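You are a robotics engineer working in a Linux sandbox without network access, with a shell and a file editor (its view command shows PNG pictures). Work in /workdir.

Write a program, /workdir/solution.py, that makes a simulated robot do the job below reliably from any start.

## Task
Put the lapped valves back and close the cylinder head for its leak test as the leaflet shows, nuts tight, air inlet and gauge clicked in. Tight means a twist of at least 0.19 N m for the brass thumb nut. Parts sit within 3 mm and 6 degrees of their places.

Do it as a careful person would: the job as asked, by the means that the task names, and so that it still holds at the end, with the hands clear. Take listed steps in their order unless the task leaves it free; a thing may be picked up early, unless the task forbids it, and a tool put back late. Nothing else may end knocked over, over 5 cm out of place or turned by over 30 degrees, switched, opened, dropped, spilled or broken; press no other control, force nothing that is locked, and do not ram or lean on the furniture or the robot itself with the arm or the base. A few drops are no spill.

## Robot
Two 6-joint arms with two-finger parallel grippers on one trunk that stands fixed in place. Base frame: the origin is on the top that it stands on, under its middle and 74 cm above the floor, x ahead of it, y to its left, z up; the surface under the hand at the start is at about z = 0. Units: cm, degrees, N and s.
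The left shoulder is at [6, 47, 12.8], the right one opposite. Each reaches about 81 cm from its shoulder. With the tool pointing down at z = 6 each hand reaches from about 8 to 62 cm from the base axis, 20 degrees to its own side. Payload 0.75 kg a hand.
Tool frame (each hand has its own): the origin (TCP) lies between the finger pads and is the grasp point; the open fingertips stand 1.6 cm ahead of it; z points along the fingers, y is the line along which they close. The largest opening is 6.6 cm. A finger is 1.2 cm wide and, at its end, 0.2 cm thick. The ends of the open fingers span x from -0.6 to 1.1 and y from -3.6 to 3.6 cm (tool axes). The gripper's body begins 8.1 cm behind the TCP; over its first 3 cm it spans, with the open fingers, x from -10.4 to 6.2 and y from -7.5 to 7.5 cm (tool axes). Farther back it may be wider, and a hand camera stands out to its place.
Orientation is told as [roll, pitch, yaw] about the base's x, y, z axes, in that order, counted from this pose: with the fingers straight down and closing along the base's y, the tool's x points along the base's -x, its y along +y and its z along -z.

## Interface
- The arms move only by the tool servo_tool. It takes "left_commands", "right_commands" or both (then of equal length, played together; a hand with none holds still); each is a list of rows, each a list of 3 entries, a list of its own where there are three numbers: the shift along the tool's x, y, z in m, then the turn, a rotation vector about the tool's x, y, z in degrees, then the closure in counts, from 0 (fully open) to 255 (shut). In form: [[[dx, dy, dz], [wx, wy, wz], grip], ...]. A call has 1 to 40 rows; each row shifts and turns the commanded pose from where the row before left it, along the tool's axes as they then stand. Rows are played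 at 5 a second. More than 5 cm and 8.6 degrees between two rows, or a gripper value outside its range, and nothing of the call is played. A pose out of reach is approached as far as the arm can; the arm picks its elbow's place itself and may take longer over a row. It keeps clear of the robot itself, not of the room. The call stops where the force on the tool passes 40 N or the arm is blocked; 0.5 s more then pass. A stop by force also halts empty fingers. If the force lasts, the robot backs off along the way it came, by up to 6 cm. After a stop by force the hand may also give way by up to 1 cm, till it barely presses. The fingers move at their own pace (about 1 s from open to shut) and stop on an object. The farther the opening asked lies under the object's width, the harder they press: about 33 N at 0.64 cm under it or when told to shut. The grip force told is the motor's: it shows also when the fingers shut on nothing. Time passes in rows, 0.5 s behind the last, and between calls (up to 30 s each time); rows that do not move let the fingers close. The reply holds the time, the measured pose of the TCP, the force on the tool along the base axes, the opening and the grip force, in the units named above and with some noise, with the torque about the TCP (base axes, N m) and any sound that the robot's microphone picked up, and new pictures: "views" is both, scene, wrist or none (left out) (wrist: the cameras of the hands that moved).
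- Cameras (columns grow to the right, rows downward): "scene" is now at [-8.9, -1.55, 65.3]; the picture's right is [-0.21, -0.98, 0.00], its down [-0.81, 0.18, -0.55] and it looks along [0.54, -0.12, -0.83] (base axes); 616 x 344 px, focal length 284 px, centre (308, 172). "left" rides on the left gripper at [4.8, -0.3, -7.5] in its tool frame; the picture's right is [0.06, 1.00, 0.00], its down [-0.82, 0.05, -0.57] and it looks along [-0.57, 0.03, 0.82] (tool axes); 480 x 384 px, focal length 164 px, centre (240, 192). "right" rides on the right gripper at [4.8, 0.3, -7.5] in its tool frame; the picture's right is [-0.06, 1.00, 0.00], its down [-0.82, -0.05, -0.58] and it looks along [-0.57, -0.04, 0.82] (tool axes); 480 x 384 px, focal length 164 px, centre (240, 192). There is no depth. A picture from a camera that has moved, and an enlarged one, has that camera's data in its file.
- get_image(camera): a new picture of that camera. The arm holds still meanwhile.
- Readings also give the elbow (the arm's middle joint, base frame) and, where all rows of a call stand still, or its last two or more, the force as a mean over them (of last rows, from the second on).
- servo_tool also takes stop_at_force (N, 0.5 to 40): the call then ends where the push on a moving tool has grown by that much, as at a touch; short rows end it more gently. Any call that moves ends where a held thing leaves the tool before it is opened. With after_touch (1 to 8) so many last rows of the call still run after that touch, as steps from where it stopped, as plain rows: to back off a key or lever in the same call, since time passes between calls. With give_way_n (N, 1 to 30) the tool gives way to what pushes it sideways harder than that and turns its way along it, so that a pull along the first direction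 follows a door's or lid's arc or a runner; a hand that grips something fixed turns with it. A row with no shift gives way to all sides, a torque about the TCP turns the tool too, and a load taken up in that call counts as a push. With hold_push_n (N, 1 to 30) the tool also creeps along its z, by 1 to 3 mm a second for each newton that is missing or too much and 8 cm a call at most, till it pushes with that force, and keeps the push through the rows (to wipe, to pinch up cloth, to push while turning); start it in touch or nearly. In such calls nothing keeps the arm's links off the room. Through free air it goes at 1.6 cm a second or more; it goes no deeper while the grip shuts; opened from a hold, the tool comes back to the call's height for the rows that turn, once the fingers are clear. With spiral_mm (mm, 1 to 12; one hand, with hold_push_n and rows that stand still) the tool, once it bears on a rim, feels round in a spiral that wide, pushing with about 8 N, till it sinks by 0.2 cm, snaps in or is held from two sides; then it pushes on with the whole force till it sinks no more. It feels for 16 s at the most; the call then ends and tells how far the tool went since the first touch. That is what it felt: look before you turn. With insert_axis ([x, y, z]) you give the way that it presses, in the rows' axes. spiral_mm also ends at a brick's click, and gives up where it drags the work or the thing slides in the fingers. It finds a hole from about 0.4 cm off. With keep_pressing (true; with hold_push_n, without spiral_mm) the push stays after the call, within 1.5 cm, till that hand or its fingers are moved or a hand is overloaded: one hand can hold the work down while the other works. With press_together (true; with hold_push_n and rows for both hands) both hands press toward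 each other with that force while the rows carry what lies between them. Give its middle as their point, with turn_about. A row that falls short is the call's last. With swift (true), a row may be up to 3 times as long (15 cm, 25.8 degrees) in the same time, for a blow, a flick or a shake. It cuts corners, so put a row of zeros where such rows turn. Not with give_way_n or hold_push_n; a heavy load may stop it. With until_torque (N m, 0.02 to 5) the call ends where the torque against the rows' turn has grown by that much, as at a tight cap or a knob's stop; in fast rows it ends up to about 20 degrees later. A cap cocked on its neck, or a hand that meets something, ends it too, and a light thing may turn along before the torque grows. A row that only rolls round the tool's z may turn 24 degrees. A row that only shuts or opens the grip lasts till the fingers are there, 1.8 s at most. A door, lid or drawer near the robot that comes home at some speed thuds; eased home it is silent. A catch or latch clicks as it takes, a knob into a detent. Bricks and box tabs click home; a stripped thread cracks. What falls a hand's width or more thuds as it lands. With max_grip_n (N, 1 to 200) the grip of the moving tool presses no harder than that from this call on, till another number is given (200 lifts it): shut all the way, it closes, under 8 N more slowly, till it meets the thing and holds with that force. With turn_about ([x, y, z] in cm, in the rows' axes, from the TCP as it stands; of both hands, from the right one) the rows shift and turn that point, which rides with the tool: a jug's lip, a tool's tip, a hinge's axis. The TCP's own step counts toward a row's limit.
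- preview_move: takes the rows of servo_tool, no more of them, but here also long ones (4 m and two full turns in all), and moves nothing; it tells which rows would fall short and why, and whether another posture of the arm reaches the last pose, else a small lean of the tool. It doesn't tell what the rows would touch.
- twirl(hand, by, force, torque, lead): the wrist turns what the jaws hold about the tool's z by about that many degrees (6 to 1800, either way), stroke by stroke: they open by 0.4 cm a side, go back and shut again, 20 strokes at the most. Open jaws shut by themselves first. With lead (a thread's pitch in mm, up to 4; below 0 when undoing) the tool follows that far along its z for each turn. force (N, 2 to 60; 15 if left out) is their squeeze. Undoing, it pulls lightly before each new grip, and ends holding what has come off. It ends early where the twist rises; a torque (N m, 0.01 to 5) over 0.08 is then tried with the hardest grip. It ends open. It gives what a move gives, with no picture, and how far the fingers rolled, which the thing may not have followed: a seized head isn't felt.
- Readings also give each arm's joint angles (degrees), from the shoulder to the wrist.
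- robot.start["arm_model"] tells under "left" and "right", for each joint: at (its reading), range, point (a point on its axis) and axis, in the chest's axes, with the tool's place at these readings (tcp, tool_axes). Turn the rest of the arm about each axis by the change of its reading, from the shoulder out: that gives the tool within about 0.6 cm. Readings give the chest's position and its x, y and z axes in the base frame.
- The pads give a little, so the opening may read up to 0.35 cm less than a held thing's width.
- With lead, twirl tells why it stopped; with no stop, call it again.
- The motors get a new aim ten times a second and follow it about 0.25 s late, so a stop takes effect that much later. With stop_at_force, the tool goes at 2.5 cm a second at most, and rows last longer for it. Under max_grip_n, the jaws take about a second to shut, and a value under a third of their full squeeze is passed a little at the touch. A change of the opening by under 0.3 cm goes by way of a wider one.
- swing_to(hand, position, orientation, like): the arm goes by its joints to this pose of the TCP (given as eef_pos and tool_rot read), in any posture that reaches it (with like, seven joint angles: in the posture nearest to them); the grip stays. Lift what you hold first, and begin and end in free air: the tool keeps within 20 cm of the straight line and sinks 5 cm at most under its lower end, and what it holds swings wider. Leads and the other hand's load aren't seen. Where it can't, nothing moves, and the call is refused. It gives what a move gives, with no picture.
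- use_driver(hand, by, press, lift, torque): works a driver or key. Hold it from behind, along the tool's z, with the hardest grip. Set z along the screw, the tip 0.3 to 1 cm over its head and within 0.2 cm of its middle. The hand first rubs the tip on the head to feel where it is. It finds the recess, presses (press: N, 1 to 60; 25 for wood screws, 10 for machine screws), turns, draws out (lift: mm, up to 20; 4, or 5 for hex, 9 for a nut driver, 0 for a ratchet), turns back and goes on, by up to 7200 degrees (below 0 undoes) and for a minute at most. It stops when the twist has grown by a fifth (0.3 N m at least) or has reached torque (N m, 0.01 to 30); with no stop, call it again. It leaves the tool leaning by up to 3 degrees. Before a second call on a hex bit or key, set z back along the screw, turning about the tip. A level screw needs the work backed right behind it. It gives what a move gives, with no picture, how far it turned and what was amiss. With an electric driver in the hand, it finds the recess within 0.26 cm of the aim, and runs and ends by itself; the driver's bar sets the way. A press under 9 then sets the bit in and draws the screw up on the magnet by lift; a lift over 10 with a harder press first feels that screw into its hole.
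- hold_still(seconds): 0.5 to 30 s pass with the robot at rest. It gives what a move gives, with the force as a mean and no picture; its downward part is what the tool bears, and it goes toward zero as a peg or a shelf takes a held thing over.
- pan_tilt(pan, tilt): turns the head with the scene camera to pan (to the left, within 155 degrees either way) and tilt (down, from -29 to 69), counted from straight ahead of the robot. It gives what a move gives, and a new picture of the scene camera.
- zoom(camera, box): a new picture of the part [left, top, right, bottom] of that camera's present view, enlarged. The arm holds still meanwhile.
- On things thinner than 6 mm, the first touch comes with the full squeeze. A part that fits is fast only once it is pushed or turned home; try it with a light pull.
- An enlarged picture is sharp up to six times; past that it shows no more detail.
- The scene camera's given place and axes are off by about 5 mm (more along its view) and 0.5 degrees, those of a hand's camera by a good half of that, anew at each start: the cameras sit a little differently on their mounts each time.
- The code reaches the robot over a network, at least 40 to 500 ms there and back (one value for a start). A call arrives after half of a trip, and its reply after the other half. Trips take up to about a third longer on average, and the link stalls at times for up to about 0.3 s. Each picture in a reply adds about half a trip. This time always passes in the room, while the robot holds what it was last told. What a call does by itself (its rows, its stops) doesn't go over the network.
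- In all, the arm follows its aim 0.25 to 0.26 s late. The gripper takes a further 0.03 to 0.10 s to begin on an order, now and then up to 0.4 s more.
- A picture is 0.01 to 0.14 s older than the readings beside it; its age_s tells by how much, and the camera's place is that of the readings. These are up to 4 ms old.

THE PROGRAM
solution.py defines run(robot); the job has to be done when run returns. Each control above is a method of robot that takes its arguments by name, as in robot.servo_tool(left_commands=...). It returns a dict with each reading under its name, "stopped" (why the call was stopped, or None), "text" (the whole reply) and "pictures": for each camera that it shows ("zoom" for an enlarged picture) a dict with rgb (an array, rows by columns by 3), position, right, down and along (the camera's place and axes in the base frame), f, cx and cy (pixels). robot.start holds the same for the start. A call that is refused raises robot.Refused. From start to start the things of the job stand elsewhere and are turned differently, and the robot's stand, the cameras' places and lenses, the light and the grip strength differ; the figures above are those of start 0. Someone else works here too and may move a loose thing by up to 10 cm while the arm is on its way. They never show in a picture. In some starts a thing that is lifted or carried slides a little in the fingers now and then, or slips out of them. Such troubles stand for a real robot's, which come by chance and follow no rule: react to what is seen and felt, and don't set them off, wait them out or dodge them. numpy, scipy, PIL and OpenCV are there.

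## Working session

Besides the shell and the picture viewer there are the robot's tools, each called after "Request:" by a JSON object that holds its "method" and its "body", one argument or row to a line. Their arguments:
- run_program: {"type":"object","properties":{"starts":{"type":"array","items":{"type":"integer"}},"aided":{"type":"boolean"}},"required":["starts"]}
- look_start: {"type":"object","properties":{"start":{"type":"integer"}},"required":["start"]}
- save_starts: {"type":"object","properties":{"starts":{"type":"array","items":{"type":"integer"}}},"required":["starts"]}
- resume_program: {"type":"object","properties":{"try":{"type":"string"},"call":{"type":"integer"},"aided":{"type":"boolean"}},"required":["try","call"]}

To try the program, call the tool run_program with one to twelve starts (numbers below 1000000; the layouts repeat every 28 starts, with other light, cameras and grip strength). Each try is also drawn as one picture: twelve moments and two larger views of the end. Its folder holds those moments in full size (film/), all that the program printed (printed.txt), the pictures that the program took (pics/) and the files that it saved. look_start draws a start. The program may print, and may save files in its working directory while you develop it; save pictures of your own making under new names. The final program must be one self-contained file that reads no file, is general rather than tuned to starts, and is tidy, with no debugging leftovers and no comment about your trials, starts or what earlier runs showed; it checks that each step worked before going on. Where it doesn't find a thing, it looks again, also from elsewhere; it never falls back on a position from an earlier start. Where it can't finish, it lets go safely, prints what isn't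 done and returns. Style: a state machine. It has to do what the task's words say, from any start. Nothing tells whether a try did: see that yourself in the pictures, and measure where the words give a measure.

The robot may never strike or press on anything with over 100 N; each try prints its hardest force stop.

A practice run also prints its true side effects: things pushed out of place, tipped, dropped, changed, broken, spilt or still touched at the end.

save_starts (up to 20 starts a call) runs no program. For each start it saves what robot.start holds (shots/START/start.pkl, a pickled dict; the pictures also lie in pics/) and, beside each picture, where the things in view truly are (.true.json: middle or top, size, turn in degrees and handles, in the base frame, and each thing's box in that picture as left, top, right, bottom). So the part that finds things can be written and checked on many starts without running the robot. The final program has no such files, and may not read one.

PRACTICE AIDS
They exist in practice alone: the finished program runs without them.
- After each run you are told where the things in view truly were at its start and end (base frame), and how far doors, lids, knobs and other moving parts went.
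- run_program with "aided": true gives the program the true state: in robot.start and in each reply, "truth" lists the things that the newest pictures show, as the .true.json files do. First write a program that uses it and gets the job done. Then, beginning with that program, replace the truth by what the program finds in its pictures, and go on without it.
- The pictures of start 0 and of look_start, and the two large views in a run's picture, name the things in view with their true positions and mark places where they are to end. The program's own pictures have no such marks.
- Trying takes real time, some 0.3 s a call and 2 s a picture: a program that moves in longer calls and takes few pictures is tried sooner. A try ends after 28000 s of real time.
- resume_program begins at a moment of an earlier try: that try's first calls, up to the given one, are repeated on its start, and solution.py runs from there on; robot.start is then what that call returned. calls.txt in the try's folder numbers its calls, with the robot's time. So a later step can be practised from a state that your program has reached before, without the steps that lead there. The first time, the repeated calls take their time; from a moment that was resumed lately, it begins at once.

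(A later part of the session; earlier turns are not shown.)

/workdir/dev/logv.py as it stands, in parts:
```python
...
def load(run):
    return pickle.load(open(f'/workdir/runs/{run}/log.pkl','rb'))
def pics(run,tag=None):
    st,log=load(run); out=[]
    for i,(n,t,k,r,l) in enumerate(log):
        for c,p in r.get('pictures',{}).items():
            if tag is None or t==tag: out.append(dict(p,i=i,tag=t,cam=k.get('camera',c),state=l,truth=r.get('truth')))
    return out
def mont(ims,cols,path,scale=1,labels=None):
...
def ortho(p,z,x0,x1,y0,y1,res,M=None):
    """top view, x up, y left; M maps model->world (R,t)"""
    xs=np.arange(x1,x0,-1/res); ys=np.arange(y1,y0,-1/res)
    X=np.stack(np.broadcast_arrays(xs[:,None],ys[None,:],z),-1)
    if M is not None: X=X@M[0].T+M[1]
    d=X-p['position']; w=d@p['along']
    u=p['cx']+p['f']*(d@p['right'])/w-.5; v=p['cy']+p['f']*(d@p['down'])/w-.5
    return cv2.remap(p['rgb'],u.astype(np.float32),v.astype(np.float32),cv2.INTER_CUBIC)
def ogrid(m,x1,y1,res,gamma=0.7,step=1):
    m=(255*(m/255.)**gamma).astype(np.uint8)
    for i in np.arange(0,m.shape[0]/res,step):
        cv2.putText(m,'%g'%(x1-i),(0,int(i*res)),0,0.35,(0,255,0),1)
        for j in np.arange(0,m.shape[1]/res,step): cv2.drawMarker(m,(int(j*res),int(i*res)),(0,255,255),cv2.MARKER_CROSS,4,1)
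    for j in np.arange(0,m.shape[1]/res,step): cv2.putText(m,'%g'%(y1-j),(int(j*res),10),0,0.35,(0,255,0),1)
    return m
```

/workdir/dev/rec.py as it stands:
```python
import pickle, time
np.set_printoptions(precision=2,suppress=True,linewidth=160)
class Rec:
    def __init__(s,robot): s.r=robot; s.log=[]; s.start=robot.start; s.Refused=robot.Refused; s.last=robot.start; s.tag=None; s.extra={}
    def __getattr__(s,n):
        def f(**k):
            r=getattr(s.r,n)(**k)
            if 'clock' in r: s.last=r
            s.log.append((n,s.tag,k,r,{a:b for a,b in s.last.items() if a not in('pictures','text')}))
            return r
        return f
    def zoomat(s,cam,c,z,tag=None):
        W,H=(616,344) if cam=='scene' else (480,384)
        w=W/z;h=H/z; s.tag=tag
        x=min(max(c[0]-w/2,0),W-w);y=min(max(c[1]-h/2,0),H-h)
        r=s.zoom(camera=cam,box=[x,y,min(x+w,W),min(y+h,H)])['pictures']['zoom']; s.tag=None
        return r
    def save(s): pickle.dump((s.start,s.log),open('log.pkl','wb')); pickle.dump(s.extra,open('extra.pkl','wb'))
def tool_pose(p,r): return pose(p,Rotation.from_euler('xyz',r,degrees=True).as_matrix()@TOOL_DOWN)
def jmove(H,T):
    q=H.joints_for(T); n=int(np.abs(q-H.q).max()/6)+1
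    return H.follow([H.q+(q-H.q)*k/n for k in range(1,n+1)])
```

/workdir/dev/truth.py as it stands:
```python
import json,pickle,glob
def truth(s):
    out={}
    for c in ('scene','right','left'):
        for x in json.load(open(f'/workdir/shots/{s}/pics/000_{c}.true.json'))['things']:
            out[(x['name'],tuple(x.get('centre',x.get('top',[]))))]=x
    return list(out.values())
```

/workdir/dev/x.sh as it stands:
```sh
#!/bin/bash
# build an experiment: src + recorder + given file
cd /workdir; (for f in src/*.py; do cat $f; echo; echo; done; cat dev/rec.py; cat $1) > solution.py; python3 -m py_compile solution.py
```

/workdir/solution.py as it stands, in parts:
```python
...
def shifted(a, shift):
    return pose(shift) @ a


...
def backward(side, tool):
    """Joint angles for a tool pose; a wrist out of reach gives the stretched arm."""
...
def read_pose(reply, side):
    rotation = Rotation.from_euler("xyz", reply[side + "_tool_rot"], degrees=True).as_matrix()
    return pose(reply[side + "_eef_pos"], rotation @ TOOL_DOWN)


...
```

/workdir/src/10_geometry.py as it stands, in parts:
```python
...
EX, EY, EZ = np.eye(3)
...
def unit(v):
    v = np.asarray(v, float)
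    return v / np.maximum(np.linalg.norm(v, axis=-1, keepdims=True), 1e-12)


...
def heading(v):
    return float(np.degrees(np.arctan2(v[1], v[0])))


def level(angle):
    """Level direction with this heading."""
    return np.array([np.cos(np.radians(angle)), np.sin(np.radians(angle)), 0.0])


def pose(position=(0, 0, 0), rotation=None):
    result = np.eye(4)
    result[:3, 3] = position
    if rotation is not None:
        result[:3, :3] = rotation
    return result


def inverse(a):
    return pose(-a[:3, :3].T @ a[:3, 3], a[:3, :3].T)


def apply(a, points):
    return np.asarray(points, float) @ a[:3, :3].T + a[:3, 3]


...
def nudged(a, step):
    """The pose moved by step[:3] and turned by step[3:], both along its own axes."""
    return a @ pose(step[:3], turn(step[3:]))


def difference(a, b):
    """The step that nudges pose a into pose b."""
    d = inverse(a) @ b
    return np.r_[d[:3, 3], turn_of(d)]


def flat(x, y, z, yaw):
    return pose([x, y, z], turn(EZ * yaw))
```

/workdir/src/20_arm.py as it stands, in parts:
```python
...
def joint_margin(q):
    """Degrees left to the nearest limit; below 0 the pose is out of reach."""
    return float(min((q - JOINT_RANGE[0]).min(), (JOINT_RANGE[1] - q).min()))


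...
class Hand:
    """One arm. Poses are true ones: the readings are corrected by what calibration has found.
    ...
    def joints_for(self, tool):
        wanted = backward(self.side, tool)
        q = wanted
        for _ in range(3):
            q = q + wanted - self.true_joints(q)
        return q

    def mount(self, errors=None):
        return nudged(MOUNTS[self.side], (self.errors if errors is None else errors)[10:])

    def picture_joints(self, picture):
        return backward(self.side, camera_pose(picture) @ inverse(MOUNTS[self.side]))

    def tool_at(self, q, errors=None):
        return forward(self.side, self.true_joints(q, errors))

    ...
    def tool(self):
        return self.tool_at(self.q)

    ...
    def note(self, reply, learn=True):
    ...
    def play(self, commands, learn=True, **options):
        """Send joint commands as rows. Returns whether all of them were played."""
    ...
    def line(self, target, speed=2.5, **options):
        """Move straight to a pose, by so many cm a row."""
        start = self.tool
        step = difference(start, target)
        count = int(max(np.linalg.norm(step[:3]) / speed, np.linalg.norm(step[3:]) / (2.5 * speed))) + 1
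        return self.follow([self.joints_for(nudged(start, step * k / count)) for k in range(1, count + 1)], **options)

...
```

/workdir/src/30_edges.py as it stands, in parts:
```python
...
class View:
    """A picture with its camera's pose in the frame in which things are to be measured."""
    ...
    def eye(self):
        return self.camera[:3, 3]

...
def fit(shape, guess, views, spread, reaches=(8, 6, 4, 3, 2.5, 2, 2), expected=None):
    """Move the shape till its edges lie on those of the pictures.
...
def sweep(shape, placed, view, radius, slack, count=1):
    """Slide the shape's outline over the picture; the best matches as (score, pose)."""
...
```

```bash
cd /workdir; cat > src/35_shapes.py <<'EOF'
# --------------------------------------------------------------------------------------------
# Shapes. edges(eye) gives points, tangents and signs (1: darker on the tangent's left, 0: either)
# of what an eye can see; blocks(points, eye) tells which points the shape hides from it.
# --------------------------------------------------------------------------------------------


def ring(centre, radius, sign=0, pitch=0.2):
    count = max(int(2 * np.pi * radius / pitch), 12)
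    angles = (np.arange(count) + 0.5) * 2 * np.pi / count
    out = np.c_[np.cos(angles), np.sin(angles), np.zeros(count)]
    return np.asarray(centre) + radius * out, np.cross(EZ, out), np.full(count, sign)


def stroke(a, b, sign=0, pitch=0.2, trim=0.0, count=None):
    a, b = np.asarray(a, float), np.asarray(b, float)
    way = unit(b - a)
    a, b = a + trim * way, b - trim * way
    count = count or max(int(np.linalg.norm(b - a) / pitch + 0.5), 1)
    return a + (b - a) * (np.arange(count)[:, None] + 0.5) / count, np.tile(way, (count, 1)), np.full(count, sign)


def joined(pieces):
    return tuple(np.concatenate(column) for column in zip(*pieces))


def chosen(piece, keep):
    return tuple(column[keep] for column in piece)


class Lathe:
    """A turned body: (radius, height) up its z axis, and the (radius, height) of the rims that show."""

    def __init__(self, profile, rims, pitch=0.15):
        self.radii, self.heights = np.array(profile, float).T
        self.rims = joined([ring([0, 0, z], r, pitch=pitch) for r, z in rims])
        self.pitch = pitch

    def radius(self, z):
        return np.interp(z, self.heights, self.radii, left=-1, right=-1)

    def flanks(self, eye):
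        out, pieces = max(np.hypot(eye[0], eye[1]), 1e-6), []
        for r0, z0, r1, z1 in zip(self.radii, self.heights, self.radii[1:], self.heights[1:]):
            if z1 - z0 < 0.12:
                continue
            cosine = (r0 + (r1 - r0) / (z1 - z0) * (eye[2] - z0)) / out
            for side in (1, -1) if abs(cosine) < 0.95 else ():
                way = level(heading(eye) + side * np.degrees(np.arccos(cosine)))
                pieces.append(stroke(way * r0 + EZ * z0, way * r1 + EZ * z1, count=int((z1 - z0) / self.pitch) + 1))
        return pieces

    def edges(self, eye):
        piece = joined([self.rims] + self.flanks(eye))
        return chosen(piece, ~self.blocks(piece[0], eye))

    def blocks(self, points, eye, skin=0.025):
        way = eye - points
        levels = np.r_[self.heights[:-1] + skin, self.heights[1:] - skin]
        nearest = -(points[:, :2] * way[:, :2]).sum(1) / np.maximum((way[:, :2] ** 2).sum(1), 1e-9)
        rise = np.where(np.abs(way[:, 2:]) < 1e-6, 1e-6, way[:, 2:])
        t = np.c_[(levels - points[:, 2:]) / rise, nearest]
        at = points[:, None] + t[..., None] * way[:, None]
        radius = np.minimum(self.radius(at[..., 2] - 0.9 * skin), self.radius(at[..., 2] + 0.9 * skin))
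        return ((np.hypot(at[..., 0], at[..., 1]) < radius - skin) & (t > 0) & (t < 1)).any(1)

    def distance(self, points):
        """Distance of points from the body, below 0 inside."""
        r, z = np.hypot(points[:, 0], points[:, 1])[:, None], points[:, 2:]
        wide = np.maximum(self.radii[:-1], self.radii[1:])[np.diff(self.heights) > 0.02]
        low, high = (h[np.diff(self.heights) > 0.02] for h in (self.heights[:-1], self.heights[1:]))
        return corner_distance(r - wide, np.maximum(low - z, z - high)).min(1)

    def hulls(self):
        """Corners of convex bodies that together make up this one."""
        angles = np.arange(12) * np.pi / 6
        hoops = [np.c_[r * np.cos(angles), r * np.sin(angles), np.full(12, z)] for r, z in zip(self.radii, self.heights)]
        return [np.vstack(pair) for pair in zip(hoops, hoops[1:])]


def corner_distance(a, b):
    """Distance from the region where both distances are below 0."""
    return np.hypot(np.maximum(a, 0), np.maximum(b, 0)) + np.minimum(np.maximum(a, b), 0)


class Slab:
    """A convex outline (counterclockwise) between two heights, with round holes (x, y, radius)."""

    def __init__(self, corners, low, high, holes=(), trim=0.0, pitch=0.3, hole_sign=0):
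        self.corners, self.low, self.high, self.holes = np.array(corners, float), low, high, holes
        ends = np.roll(self.corners, -1, 0)
        self.outward = unit(ends - self.corners) @ [[0.0, -1.0], [1.0, 0.0]]
        self.limits = (self.outward * self.corners).sum(1)
        self.top, self.bottom = (
            joined([stroke([*a, z], [*b, z], pitch=pitch, trim=trim) for a, b in zip(self.corners, ends)])
            for z in (high, low))
        self.top = joined([self.top] + [ring([x, y, high], r, hole_sign, 0.7 * pitch) for x, y, r in holes])

    def edges(self, eye):
        points, tangents, _ = self.bottom
        way = unit(eye - points)
        walls = (np.cross(tangents, EZ) * way).sum(1) * (self.high - self.low)
        return joined([self.top, chosen(self.bottom, walls > 0.12)])

    def across(self, points):
        distance = (points[..., :2] @ self.outward.T - self.limits).max(-1)
        for x, y, r in self.holes:
            distance = np.maximum(distance, r - np.hypot(points[..., 0] - x, points[..., 1] - y))
        return distance

    def blocks(self, points, eye, skin=0.025):
        way = eye - points
        rise = np.where(np.abs(way[:, 2:]) < 1e-6, 1e-6, way[:, 2:])
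        t = (np.linspace(self.low + skin, self.high, 2 + int(self.high - self.low)) - points[:, 2:]) / rise
        return ((self.across(points[:, None] + t[..., None] * way[:, None]) < -skin) & (t > 1e-4) & (t < 1)).any(1)

    def distance(self, points):
        return corner_distance(self.across(points), np.maximum(self.low - points[:, 2], points[:, 2] - self.high))

    def hulls(self):
        return [np.vstack([np.c_[self.corners, np.full(len(self.corners), z)] for z in (self.low, self.high)])]


def box(x0, x1, y0, y1, low, high, **options):
    return Slab([[x0, y0], [x1, y0], [x1, y1], [x0, y1]], low, high, **options)


class Lines:
    """Edges that hide nothing."""

    def __init__(self, pieces):
        self.piece = joined(pieces)

    def edges(self, eye):
        return self.piece

    def blocks(self, points, eye):
        return np.zeros(len(points), bool)

    def distance(self, points):
        return np.full(len(points), np.inf)

    def hulls(self):
        return []


class Group:
    """Shapes, each with its pose, that hide one another. The screens hide but show no edges."""

    def __init__(self, members, screens=()):
        self.members = [m if isinstance(m, tuple) else (m, pose()) for m in members]
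        self.bodies = self.members + [m if isinstance(m, tuple) else (m, pose()) for m in screens]
        self.into = [inverse(placed) for _, placed in self.bodies]

    def edges(self, eye):
        pieces = []
        for (shape, placed), into in zip(self.members, self.into):
            points, tangents, signs = shape.edges(apply(into, eye))
            pieces.append((apply(placed, points), tangents @ placed[:3, :3].T, signs))
        piece = joined(pieces)
        return chosen(piece, ~self.blocks(piece[0], eye))

    def blocks(self, points, eye):
        return np.any([shape.blocks(apply(into, points), apply(into, eye))
                       for (shape, _), into in zip(self.bodies, self.into)], 0)

    def distance(self, points):
        return np.min([shape.distance(apply(into, points)) for (shape, _), into in zip(self.bodies, self.into)], 0)

    def hulls(self):
        return [apply(placed, hull) for shape, placed in self.bodies for hull in shape.hulls()]
EOF
cat > src/40_models.py <<'EOF'
# --------------------------------------------------------------------------------------------
# The cylinder head. Its frame: the origin on the deck in the middle of the chamber, y toward
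# the chain tunnel.
# --------------------------------------------------------------------------------------------

DECK_HEIGHT = 9.75
DOWEL_STUDS = [(-2.76, -2.968), (3.373, 3.375)]
PLAIN_STUDS = [(-2.761, 3.578), (3.377, -2.658)]
STUDS = DOWEL_STUDS + PLAIN_STUDS
STUD_TOP = 2.655
STUD = Lathe([(0.395, 0), (0.395, STUD_TOP - 0.09), (0.304, STUD_TOP)], [(0.304, STUD_TOP)], pitch=0.25)
DECK = Lines(
    [ring([0, 0, 0], 2.8, 1, 0.25), ring([4.082, 7.974, 0], 0.316, 1)]
    + [ring([x, y, 0], 0.714) for x, y in DOWEL_STUDS] + [ring([x, y, 0], 0.476) for x, y in PLAIN_STUDS]
    + [stroke([*a, 0], [*b, 0], 1, 0.25, 0.45) for a, b in [
        ((-4.79, 5.234), (4.373, 5.234)), ((4.373, 5.234), (4.373, 6.831)),
        ((4.373, 6.831), (-4.79, 6.831)), ((-4.79, 6.831), (-4.79, 5.234))]]
    + [stroke([*a, 0], [*b, 0], 0, 0.3) for a, b in [
        ((5.364, 7.5), (4.745, -2.3)), ((-4.036, -2.9), (-4.39, 3.2)), ((-4.9, 7.62), (1.6, 7.962)),
        ((-5.738, 5.0), (-5.738, 6.7)), ((0, -3.597), (-2.1, -4.308)), ((1.1, -3.544), (2.6, -4.034))]])
HEAD = Group([DECK] + [(STUD, pose([x, y, 0])) for x, y in STUDS])
EOF
cat > dev/e2.py <<'EOF'
def run(robot):
    rb=Rec(robot); H=Hand(rb,'right'); rng=np.random.default_rng(2); data=[]
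    H.errors[:6]=[-0.39,-0.1,-0.51,1.62,-1.75,-3.55]
    W=np.array([0.2,0.65,0.5,0.3,0.25,0.3]); C=np.array([0,-0.65,-0.3,0.2,0,0])
    def snap(tag,goal):
        q1=H.q.copy(); H.note(rb.hold_still(seconds=.5),False); q2=H.q.copy()
        p=rb.zoomat('right',(250,140),2.2,'H'); data.append((tag,goal,H.command.copy(),q1,q2,H.picture_joints(p),np.delete(H.reply['right_joint angles'],2)))
    try:
        T0=tool_pose([30,-13,17],[0,0,0]); jmove(H,T0)
        for i in range(12):
            T=nudged(T0,rng.uniform(-1,1,6)*[1,1,1,3,3,10]); goal=H.joints_for(T); H.line(T,1.0); snap('line',goal)
            if i%3==0:
                way=np.array([1,1,1,1,-1,1]); cmd=goal+C+way*W
                for k in range(4):
                    back=cmd-way*(2*W+0.5)
                    H.play([back,back,back,cmd-way*.5,cmd-way*.25,cmd,cmd],learn=False); snap('back',goal); cmd=cmd+goal-H.q
            else:
                cmd=goal+C
                for k in range(4):
                    amps=np.linspace(2.2,0.9,8) if i%3==1 else np.linspace(3,1.0,12)
                    seq=[cmd+W*a*(-1)**n for n,a in enumerate(amps) for _ in range(2 if i%3==1 else 1)]
                    H.play(seq+[cmd],learn=False); snap('dith%d'%(i%3),goal); cmd=cmd+goal-H.q
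        rb.extra['d']=data
        jmove(H,tool_pose([26,-13,24],[0,0,0]))
        things=[('lv',[8.8,-13.3,.7],[(0,0,30),(0,0,120),(0,0,-60)],4.5),('sv',[13.6,-4,.6],[(0,0,-20),(0,0,70),(0,0,-110)],4.5),('nut',[7.1,-30.8,1.6],[(0,0,90),(0,25,90),(0,-25,90)],3),
          ('dowel',[14.8,-15.7,1],[(0,0,90),(0,-25,90),(0,-25,0)],2),('gauge',[19.7,-21.6,2.5],[(0,0,30),(0,-25,30),(0,-35,60)],4),('inlet',[37,-26.7,2.2],[(0,0,90),(0,-25,90),(0,-25,150)],3),
          ('plate',[44.9,-36.4,1.4],[(0,0,0),(0,0,90),(0,0,170),(0,0,-80)],7.5),('seal',[37.5,8.8,1.4],[(0,-25,60),(25,0,150),(-25,0,-30)],7.5),('vblock',[24.8,6.5,1.6],[(0,-20,70),(20,0,160)],9),('nboard',[27.3,-34.6,.9],[(0,0,0),(0,0,90),(0,0,170)],10)]
        for name,X,oris,rad in things:
            for o in oris:
                T=tool_pose([0,0,0],o); T[:3,3]=np.array(X)-T[:3,:3]@[-2.5,0,8 if rad<7 else 12]
                T[2,3]=max(T[2,3],11)
                if joint_margin(H.joints_for(T))<0: print('skip',name,o); continue
                up=H.tool; up[2,3]=20; H.line(up); U=T.copy(); U[2,3]=20
                if joint_margin(H.joints_for(U))>0: jmove(H,U)
                jmove(H,T); H.note(rb.hold_still(seconds=.5),False)
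                cam=H.tool@H.mount(); d=apply(inverse(cam),X)
                rb.zoomat('right',164.5*d[:2]/d[2]+[240,192],min(6,max(1.2,d[2]/rad*1.1)),name)
    finally: rb.save()
EOF
dev/x.sh dev/e2.py
```

```text
(no output)
```

Request:
{"method": "run_program", "body": {
  "starts": [0]
}}

```text
start 0: the program ran to its end; ended at 440 s after 318 calls; force stops 0; side effects: none; picture: runs/010_start0/film.png
truly, at the start (base frame, cm): large lapped valve middle [8.8, -13.3, 0.7], turned -26.0 degrees; small lapped valve middle [13.6, -4.0, 0.6], turned -72.0 degrees; hollow dowel middle [14.8, -15.7, 1.0], turned 46.0 degrees; hollow dowel middle [31.6, -24.6, 1.0], turned 115.0 degrees; red rubber seal middle [37.5, 8.8, 1.4], turned -70.0 degrees; blue test plate middle [44.9, -36.4, 1.4], turned 127.0 degrees; brass thumb nut middle [7.1, -30.8, 1.6], turned -78.0 degrees; brass thumb nut middle [13.3, -36.4, 1.6], turned 76.0 degrees; brass thumb nut middle [49.3, -14.9, 1.6], turned -113.0 degrees; brass thumb nut middle [39.7, -21.3, 1.6], turned -100.0 degrees; yellow air inlet middle [37.0, -26.7, 2.2], turned 5.0 degrees; pressure gauge middle [19.7, -21.6, 2.5], turned 121.0 degrees; long reflector middle [36.5, 39.4, 1.0], turned -90.0 degrees; nut board middle [27.3, -34.6, 0.9], turned -90.0 degrees; orange indicator bulb middle [30.5, 27.0, 2.9], turned -90.0 degrees; black lamp surround middle [46.5, 46.0, 0.7], turned -90.0 degrees
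truly, at the end (base frame, cm): large lapped valve middle [8.8, -13.3, 0.7], turned -26.0 degrees; small lapped valve middle [13.6, -4.0, 0.6], turned -72.0 degrees; hollow dowel middle [14.8, -15.7, 1.0], turned 46.0 degrees; hollow dowel middle [31.6, -24.6, 1.0], turned 115.0 degrees; red rubber seal middle [37.5, 8.8, 1.4], turned -70.0 degrees; blue test plate middle [44.9, -36.4, 1.4], turned 127.0 degrees; brass thumb nut middle [7.1, -30.8, 1.6], turned -78.0 degrees; brass thumb nut middle [13.3, -36.4, 1.6], turned 76.0 degrees; brass thumb nut middle [49.3, -14.9, 1.6], turned -113.0 degrees; brass thumb nut middle [39.7, -21.3, 1.6], turned -100.0 degrees; yellow air inlet middle [37.0, -26.7, 2.2], turned 5.0 degrees; pressure gauge middle [19.7, -21.6, 2.5], turned 121.0 degrees; nut board middle [27.3, -34.6, 0.9], turned -90.0 degrees; white roller middle [32.3, -48.6, 1.6], turned -180.0 degrees; new blue roller middle [23.3, -48.6, 1.6], turned -180.0 degrees; white roller middle [32.3, -53.0, 1.6], turned -180.0 degrees
skip seal (25, 0, 150)
skip seal (-25, 0, -30)
skip vblock (20, 0, 160)
```

```bash
cd /workdir; R=$(basename $(ls -d runs/*/ | tail -1)); echo $R; cat > /tmp/an.py <<EOF
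import sys; sys.path.insert(0,'/workdir/dev')
from lib import *
d=pickle.load(open('runs/$R/extra.pkl','rb'))['d']; P=pics('$R','H')
class R_: start=pickle.load(open('shots/0/start.pkl','rb'))
H=Hand(R_,'right'); H.errors[:6]=[-0.39,-0.1,-0.51,1.62,-1.75,-3.55]; H.errors[10:13]=[.08,.29,-.1]
T=flat(28.9,-15.1,10.3,0); out=[]
for x,p in zip(d,P):
    v=View(p,H.tool_at(x[5])@H.mount())
    if not out: T=sweep(HEAD,T,v,50,4)[0][1]; T=fit(HEAD,T,[v],[1,1,1,3,3,3],(12,10,8,6,4))[0]; T0=T=fit(HEAD,T,[v],[1,1,1,3,3,3])[0]
    T,s=fit(HEAD,T0,[v],[1,1,1,3,3,3]); true=T0@inverse(T)@H.tool_at(x[5]); out.append(true)
E={k:np.array([difference(H.tool_at(x[i]),t) for x,t in zip(d,out)]) for k,i in(('goal',1),('eef1',3),('eef2',4),('pic',5),('joints',6))}
np.set_printoptions(precision=3)
for k in E: print(k,E[k].std(0),'step',np.diff(E[k],axis=0).std(0)/1.41)
m=E['eef2'].mean(0)
for i in range(0,len(d),5): print(d[i+1][0],'true',np.linalg.norm((E['goal'][i:i+5]-m)[:,:2],axis=1),'read',np.array([np.linalg.norm(difference(H.tool_at(x[1]),H.tool_at(x[4]))[:2]) for x in d[i:i+5]]))
pickle.dump((d,out),open('/tmp/d.pkl','wb'))
EOF
python3 /tmp/an.py
```

```text
010_start0
goal [0.11  0.116 0.177 0.219 0.176 0.185] step [0.12  0.128 0.208 0.248 0.186 0.202]
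eef1 [0.021 0.029 0.028 0.065 0.057 0.072] step [0.019 0.024 0.021 0.048 0.049 0.072]
eef2 [0.016 0.023 0.016 0.05  0.056 0.03 ] step [0.013 0.016 0.013 0.04  0.043 0.027]
pic [0.016 0.018 0.015 0.038 0.04  0.012] step [0.011 0.013 0.012 0.022 0.023 0.011]
joints [0.025 0.027 0.03  0.054 0.058 0.031] step [0.022 0.02  0.029 0.047 0.049 0.032]
back true [0.019 0.172 0.048 0.049 0.136] read [0.014 0.182 0.064 0.042 0.11 ]
dith1 true [0.191 0.233 0.125 0.206 0.202] read [0.193 0.22  0.129 0.212 0.164]
dith2 true [0.14  0.174 0.175 0.076 0.169] read [0.125 0.176 0.177 0.065 0.149]
back true [0.07  0.354 0.112 0.012 0.102] read [0.051 0.346 0.109 0.039 0.102]
dith1 true [0.064 0.116 0.027 0.19  0.006] read [0.086 0.08  0.047 0.152 0.03 ]
dith2 true [0.129 0.232 0.209 0.025 0.071] read [0.146 0.209 0.194 0.043 0.082]
back true [0.056 0.264 0.053 0.088 0.108] read [0.05  0.262 0.047 0.078 0.104]
dith1 true [0.169 0.188 0.143 0.135 0.247] read [0.128 0.17  0.13  0.152 0.253]
dith2 true [0.083 0.141 0.1   0.327 0.101] read [0.047 0.173 0.097 0.323 0.095]
back true [0.108 0.254 0.115 0.234 0.127] read [0.071 0.232 0.067 0.249 0.092]
dith1 true [0.063 0.224 0.26  0.127 0.209] read [0.027 0.235 0.25  0.144 0.21 ]
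dith2 true [0.065 0.159 0.025 0.167 0.224] read [0.083 0.163 0.037 0.141 0.195]
```

```bash
cd /workdir; python3 - <<'EOF'
import sys; sys.path.insert(0,'dev')
from lib import *
d,out=pickle.load(open('/tmp/d.pkl','rb'))
for k in('back','dith1','dith2'):
    L=np.array([x[2]-x[5] for x in d if x[0]==k]); print(k,L.mean(0),L.std(0),'late motion',np.array([x[5]-x[3] for x in d if x[0]==k]).std(0))
for x in d[:5]+d[15:20]: print(x[0],x[2]-x[5],x[5])
ims=[];lab=[]
for n in('lv','sv','nut','dowel','gauge','inlet'):
    for i,p in enumerate(pics('010_start0',n)): ims.append(p['rgb']);lab.append(n+str(i))
mont(ims[:3]+ims[6:],3,'v/a.png',1,lab[:3]+lab[6:])
EOF
```

```text
back [-0.13  0.25  0.12  0.46 -0.12 -0.05] [0.1  0.13 0.23 0.15 0.14 0.15] late motion [0.04 0.02 0.04 0.06 0.04 0.08]
dith1 [-0.15 -0.51 -0.11  0.35 -0.02 -0.06] [0.1  0.21 0.27 0.08 0.14 0.13] late motion [0.03 0.04 0.06 0.03 0.05 0.05]
dith2 [-0.17 -0.55 -0.01  0.29 -0.14 -0.15] [0.12 0.19 0.32 0.04 0.2  0.13] late motion [0.03 0.05 0.07 0.03 0.05 0.04]
line [-0.41 -1.16  0.38  0.49 -0.29 -0.42] [53.63 10.47 89.56  0.07 80.57 61.59]
back [-0.02  0.24  0.28  0.28 -0.27  0.01] [53.63 10.38 89.26  0.52 80.76 61.09]
back [-0.06  0.18  0.06  0.55  0.05 -0.28] [53.52 10.61 89.65  0.07 80.41 61.21]
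back [-0.08  0.05  0.5   0.56 -0.31 -0.01] [53.52 10.66 89.    0.25 81.13 60.62]
back [-0.06  0.25  0.13  0.68 -0.15 -0.13] [53.49 10.41 89.71  0.15 80.64 61.07]
line [-0.34 -1.15  0.23  0.2  -0.22 -0.02] [53.55 11.55 86.38  0.37 85.75 62.13]
back [-0.32  0.21  0.38  0.49 -0.19 -0.33] [54.03 11.54 85.77  0.3  85.97 62.59]
back [-0.27  0.27  0.21  0.6  -0.13  0.01] [53.57 11.59 86.24  0.14 86.01 61.78]
back [-0.29  0.06  0.37  0.61 -0.37 -0.27] [53.59 11.92 85.85  0.31 86.28 62.28]
back [-0.12  0.19  0.24  0.62 -0.21  0.09] [53.49 11.54 86.19  0.23 85.88 61.76]
```

View /workdir/v/a.png

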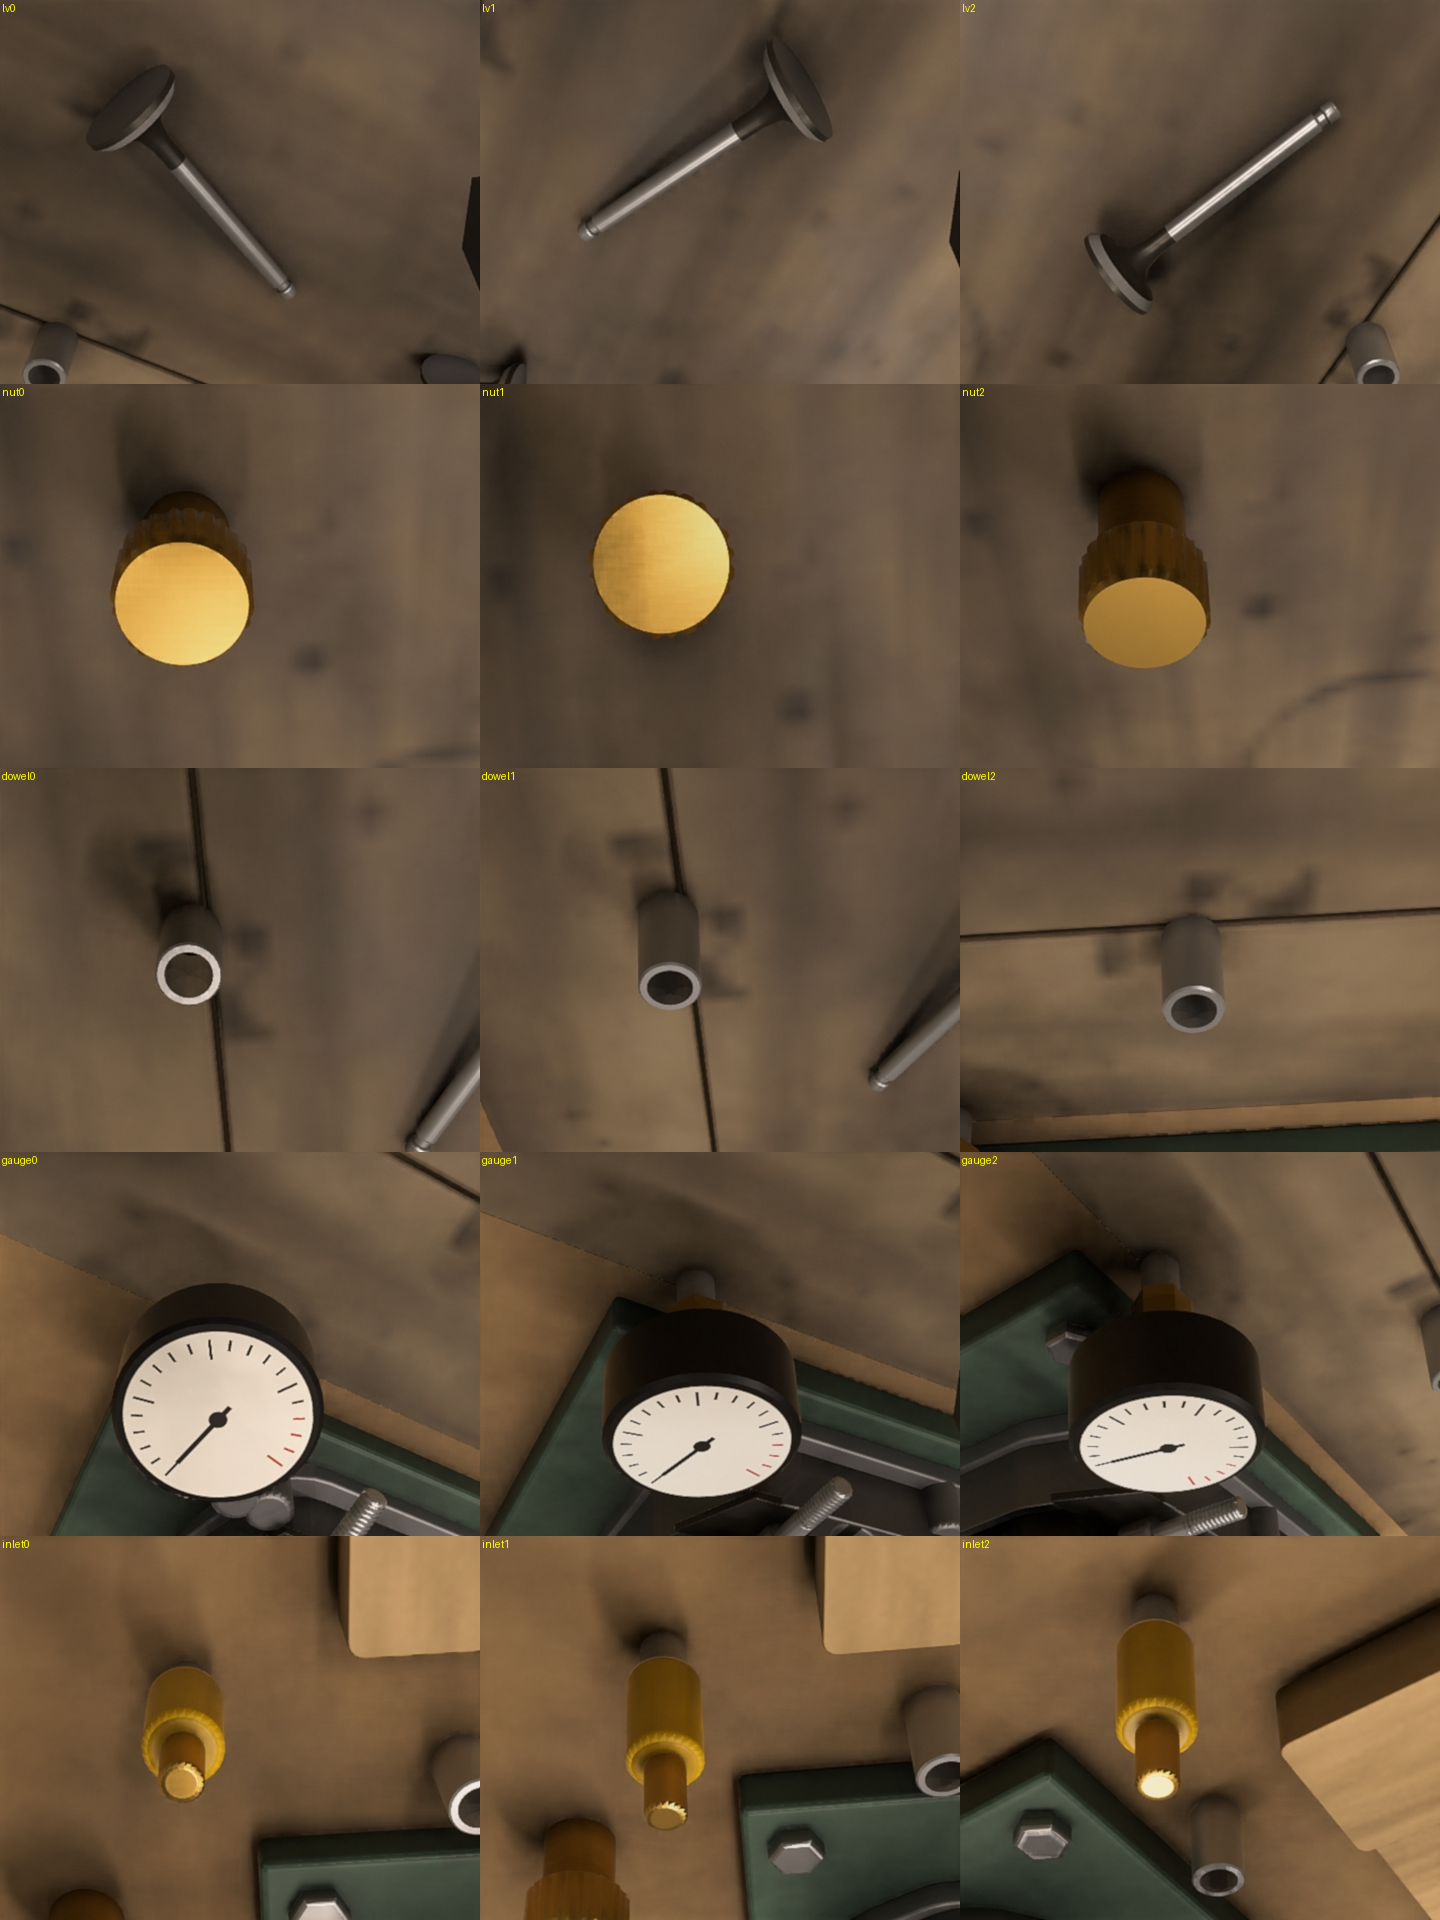

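```bash
cd /workdir
python3 - <<'EOF'
import sys; sys.path.insert(0,'dev')
from lib import *
ims=[];lab=[]
for n,k in(('plate',(0,1,3)),('seal',(0,)),('vblock',(0,)),('nboard',(0,))):
    P=pics('010_start0',n)
    for i in k: ims.append(P[i]['rgb']);lab.append(n+str(i))
mont(ims,3,'v/a.png',1,lab)
class R_: start=pickle.load(open('shots/0/start.pkl','rb'))
H=Hand(R_,'right'); H.errors[:6]=[-0.39,-0.1,-0.51,1.62,-1.75,-3.55]
F=pics('009_start0','F');G=pics('009_start0','G')
def tv(p,plane,x0,x1,res,off=0):
    T=H.tool_at(backward('right',read_pose(p['state'],'right'))); T=shifted(T,[-.73,-.52,-.51])
    B={'xz':np.array([[1,0,0],[0,0,1],[0,-1,0]]).T,'yz':np.array([[0,1,0],[0,0,1],[1,0,0]]).T}[plane]
    return ortho(p,off,x0,x1,-14,2,res,(T[:3,:3]@B,T[:3,3]))
for i,p in enumerate(G): print(i,unit(apply(inverse(H.tool_at(backward('right',read_pose(p['state'],'right')))),p['position'])),end=' ')
mont([ogrid(tv(G[3],'xz',-11,7,36,3.5),7,2,36),ogrid(tv(G[6],'yz',-9,9,36),9,2,36),ogrid(tv(G[9],'xz',-11,7,36,-3.5),7,2,36)],3,'v/b.png')
EOF
```

```text
0 [-0.99 -0.12 -0.04] 1 [-0.92  0.4  -0.04] 2 [-0.6   0.8  -0.05] 3 [-0.12  0.99 -0.05] 4 [ 0.39  0.92 -0.04] 5 [ 0.8   0.6  -0.04] 6 [ 0.99  0.11 -0.04] 7 [ 0.91 -0.4  -0.04] 8 [ 0.6  -0.8  -0.04] 9 [ 0.12 -0.99 -0.04] 10 [-0.39 -0.92 -0.04] 11 [ 0.62 -0.31  0.72] 12 [-0.3  -0.63  0.72] 
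```

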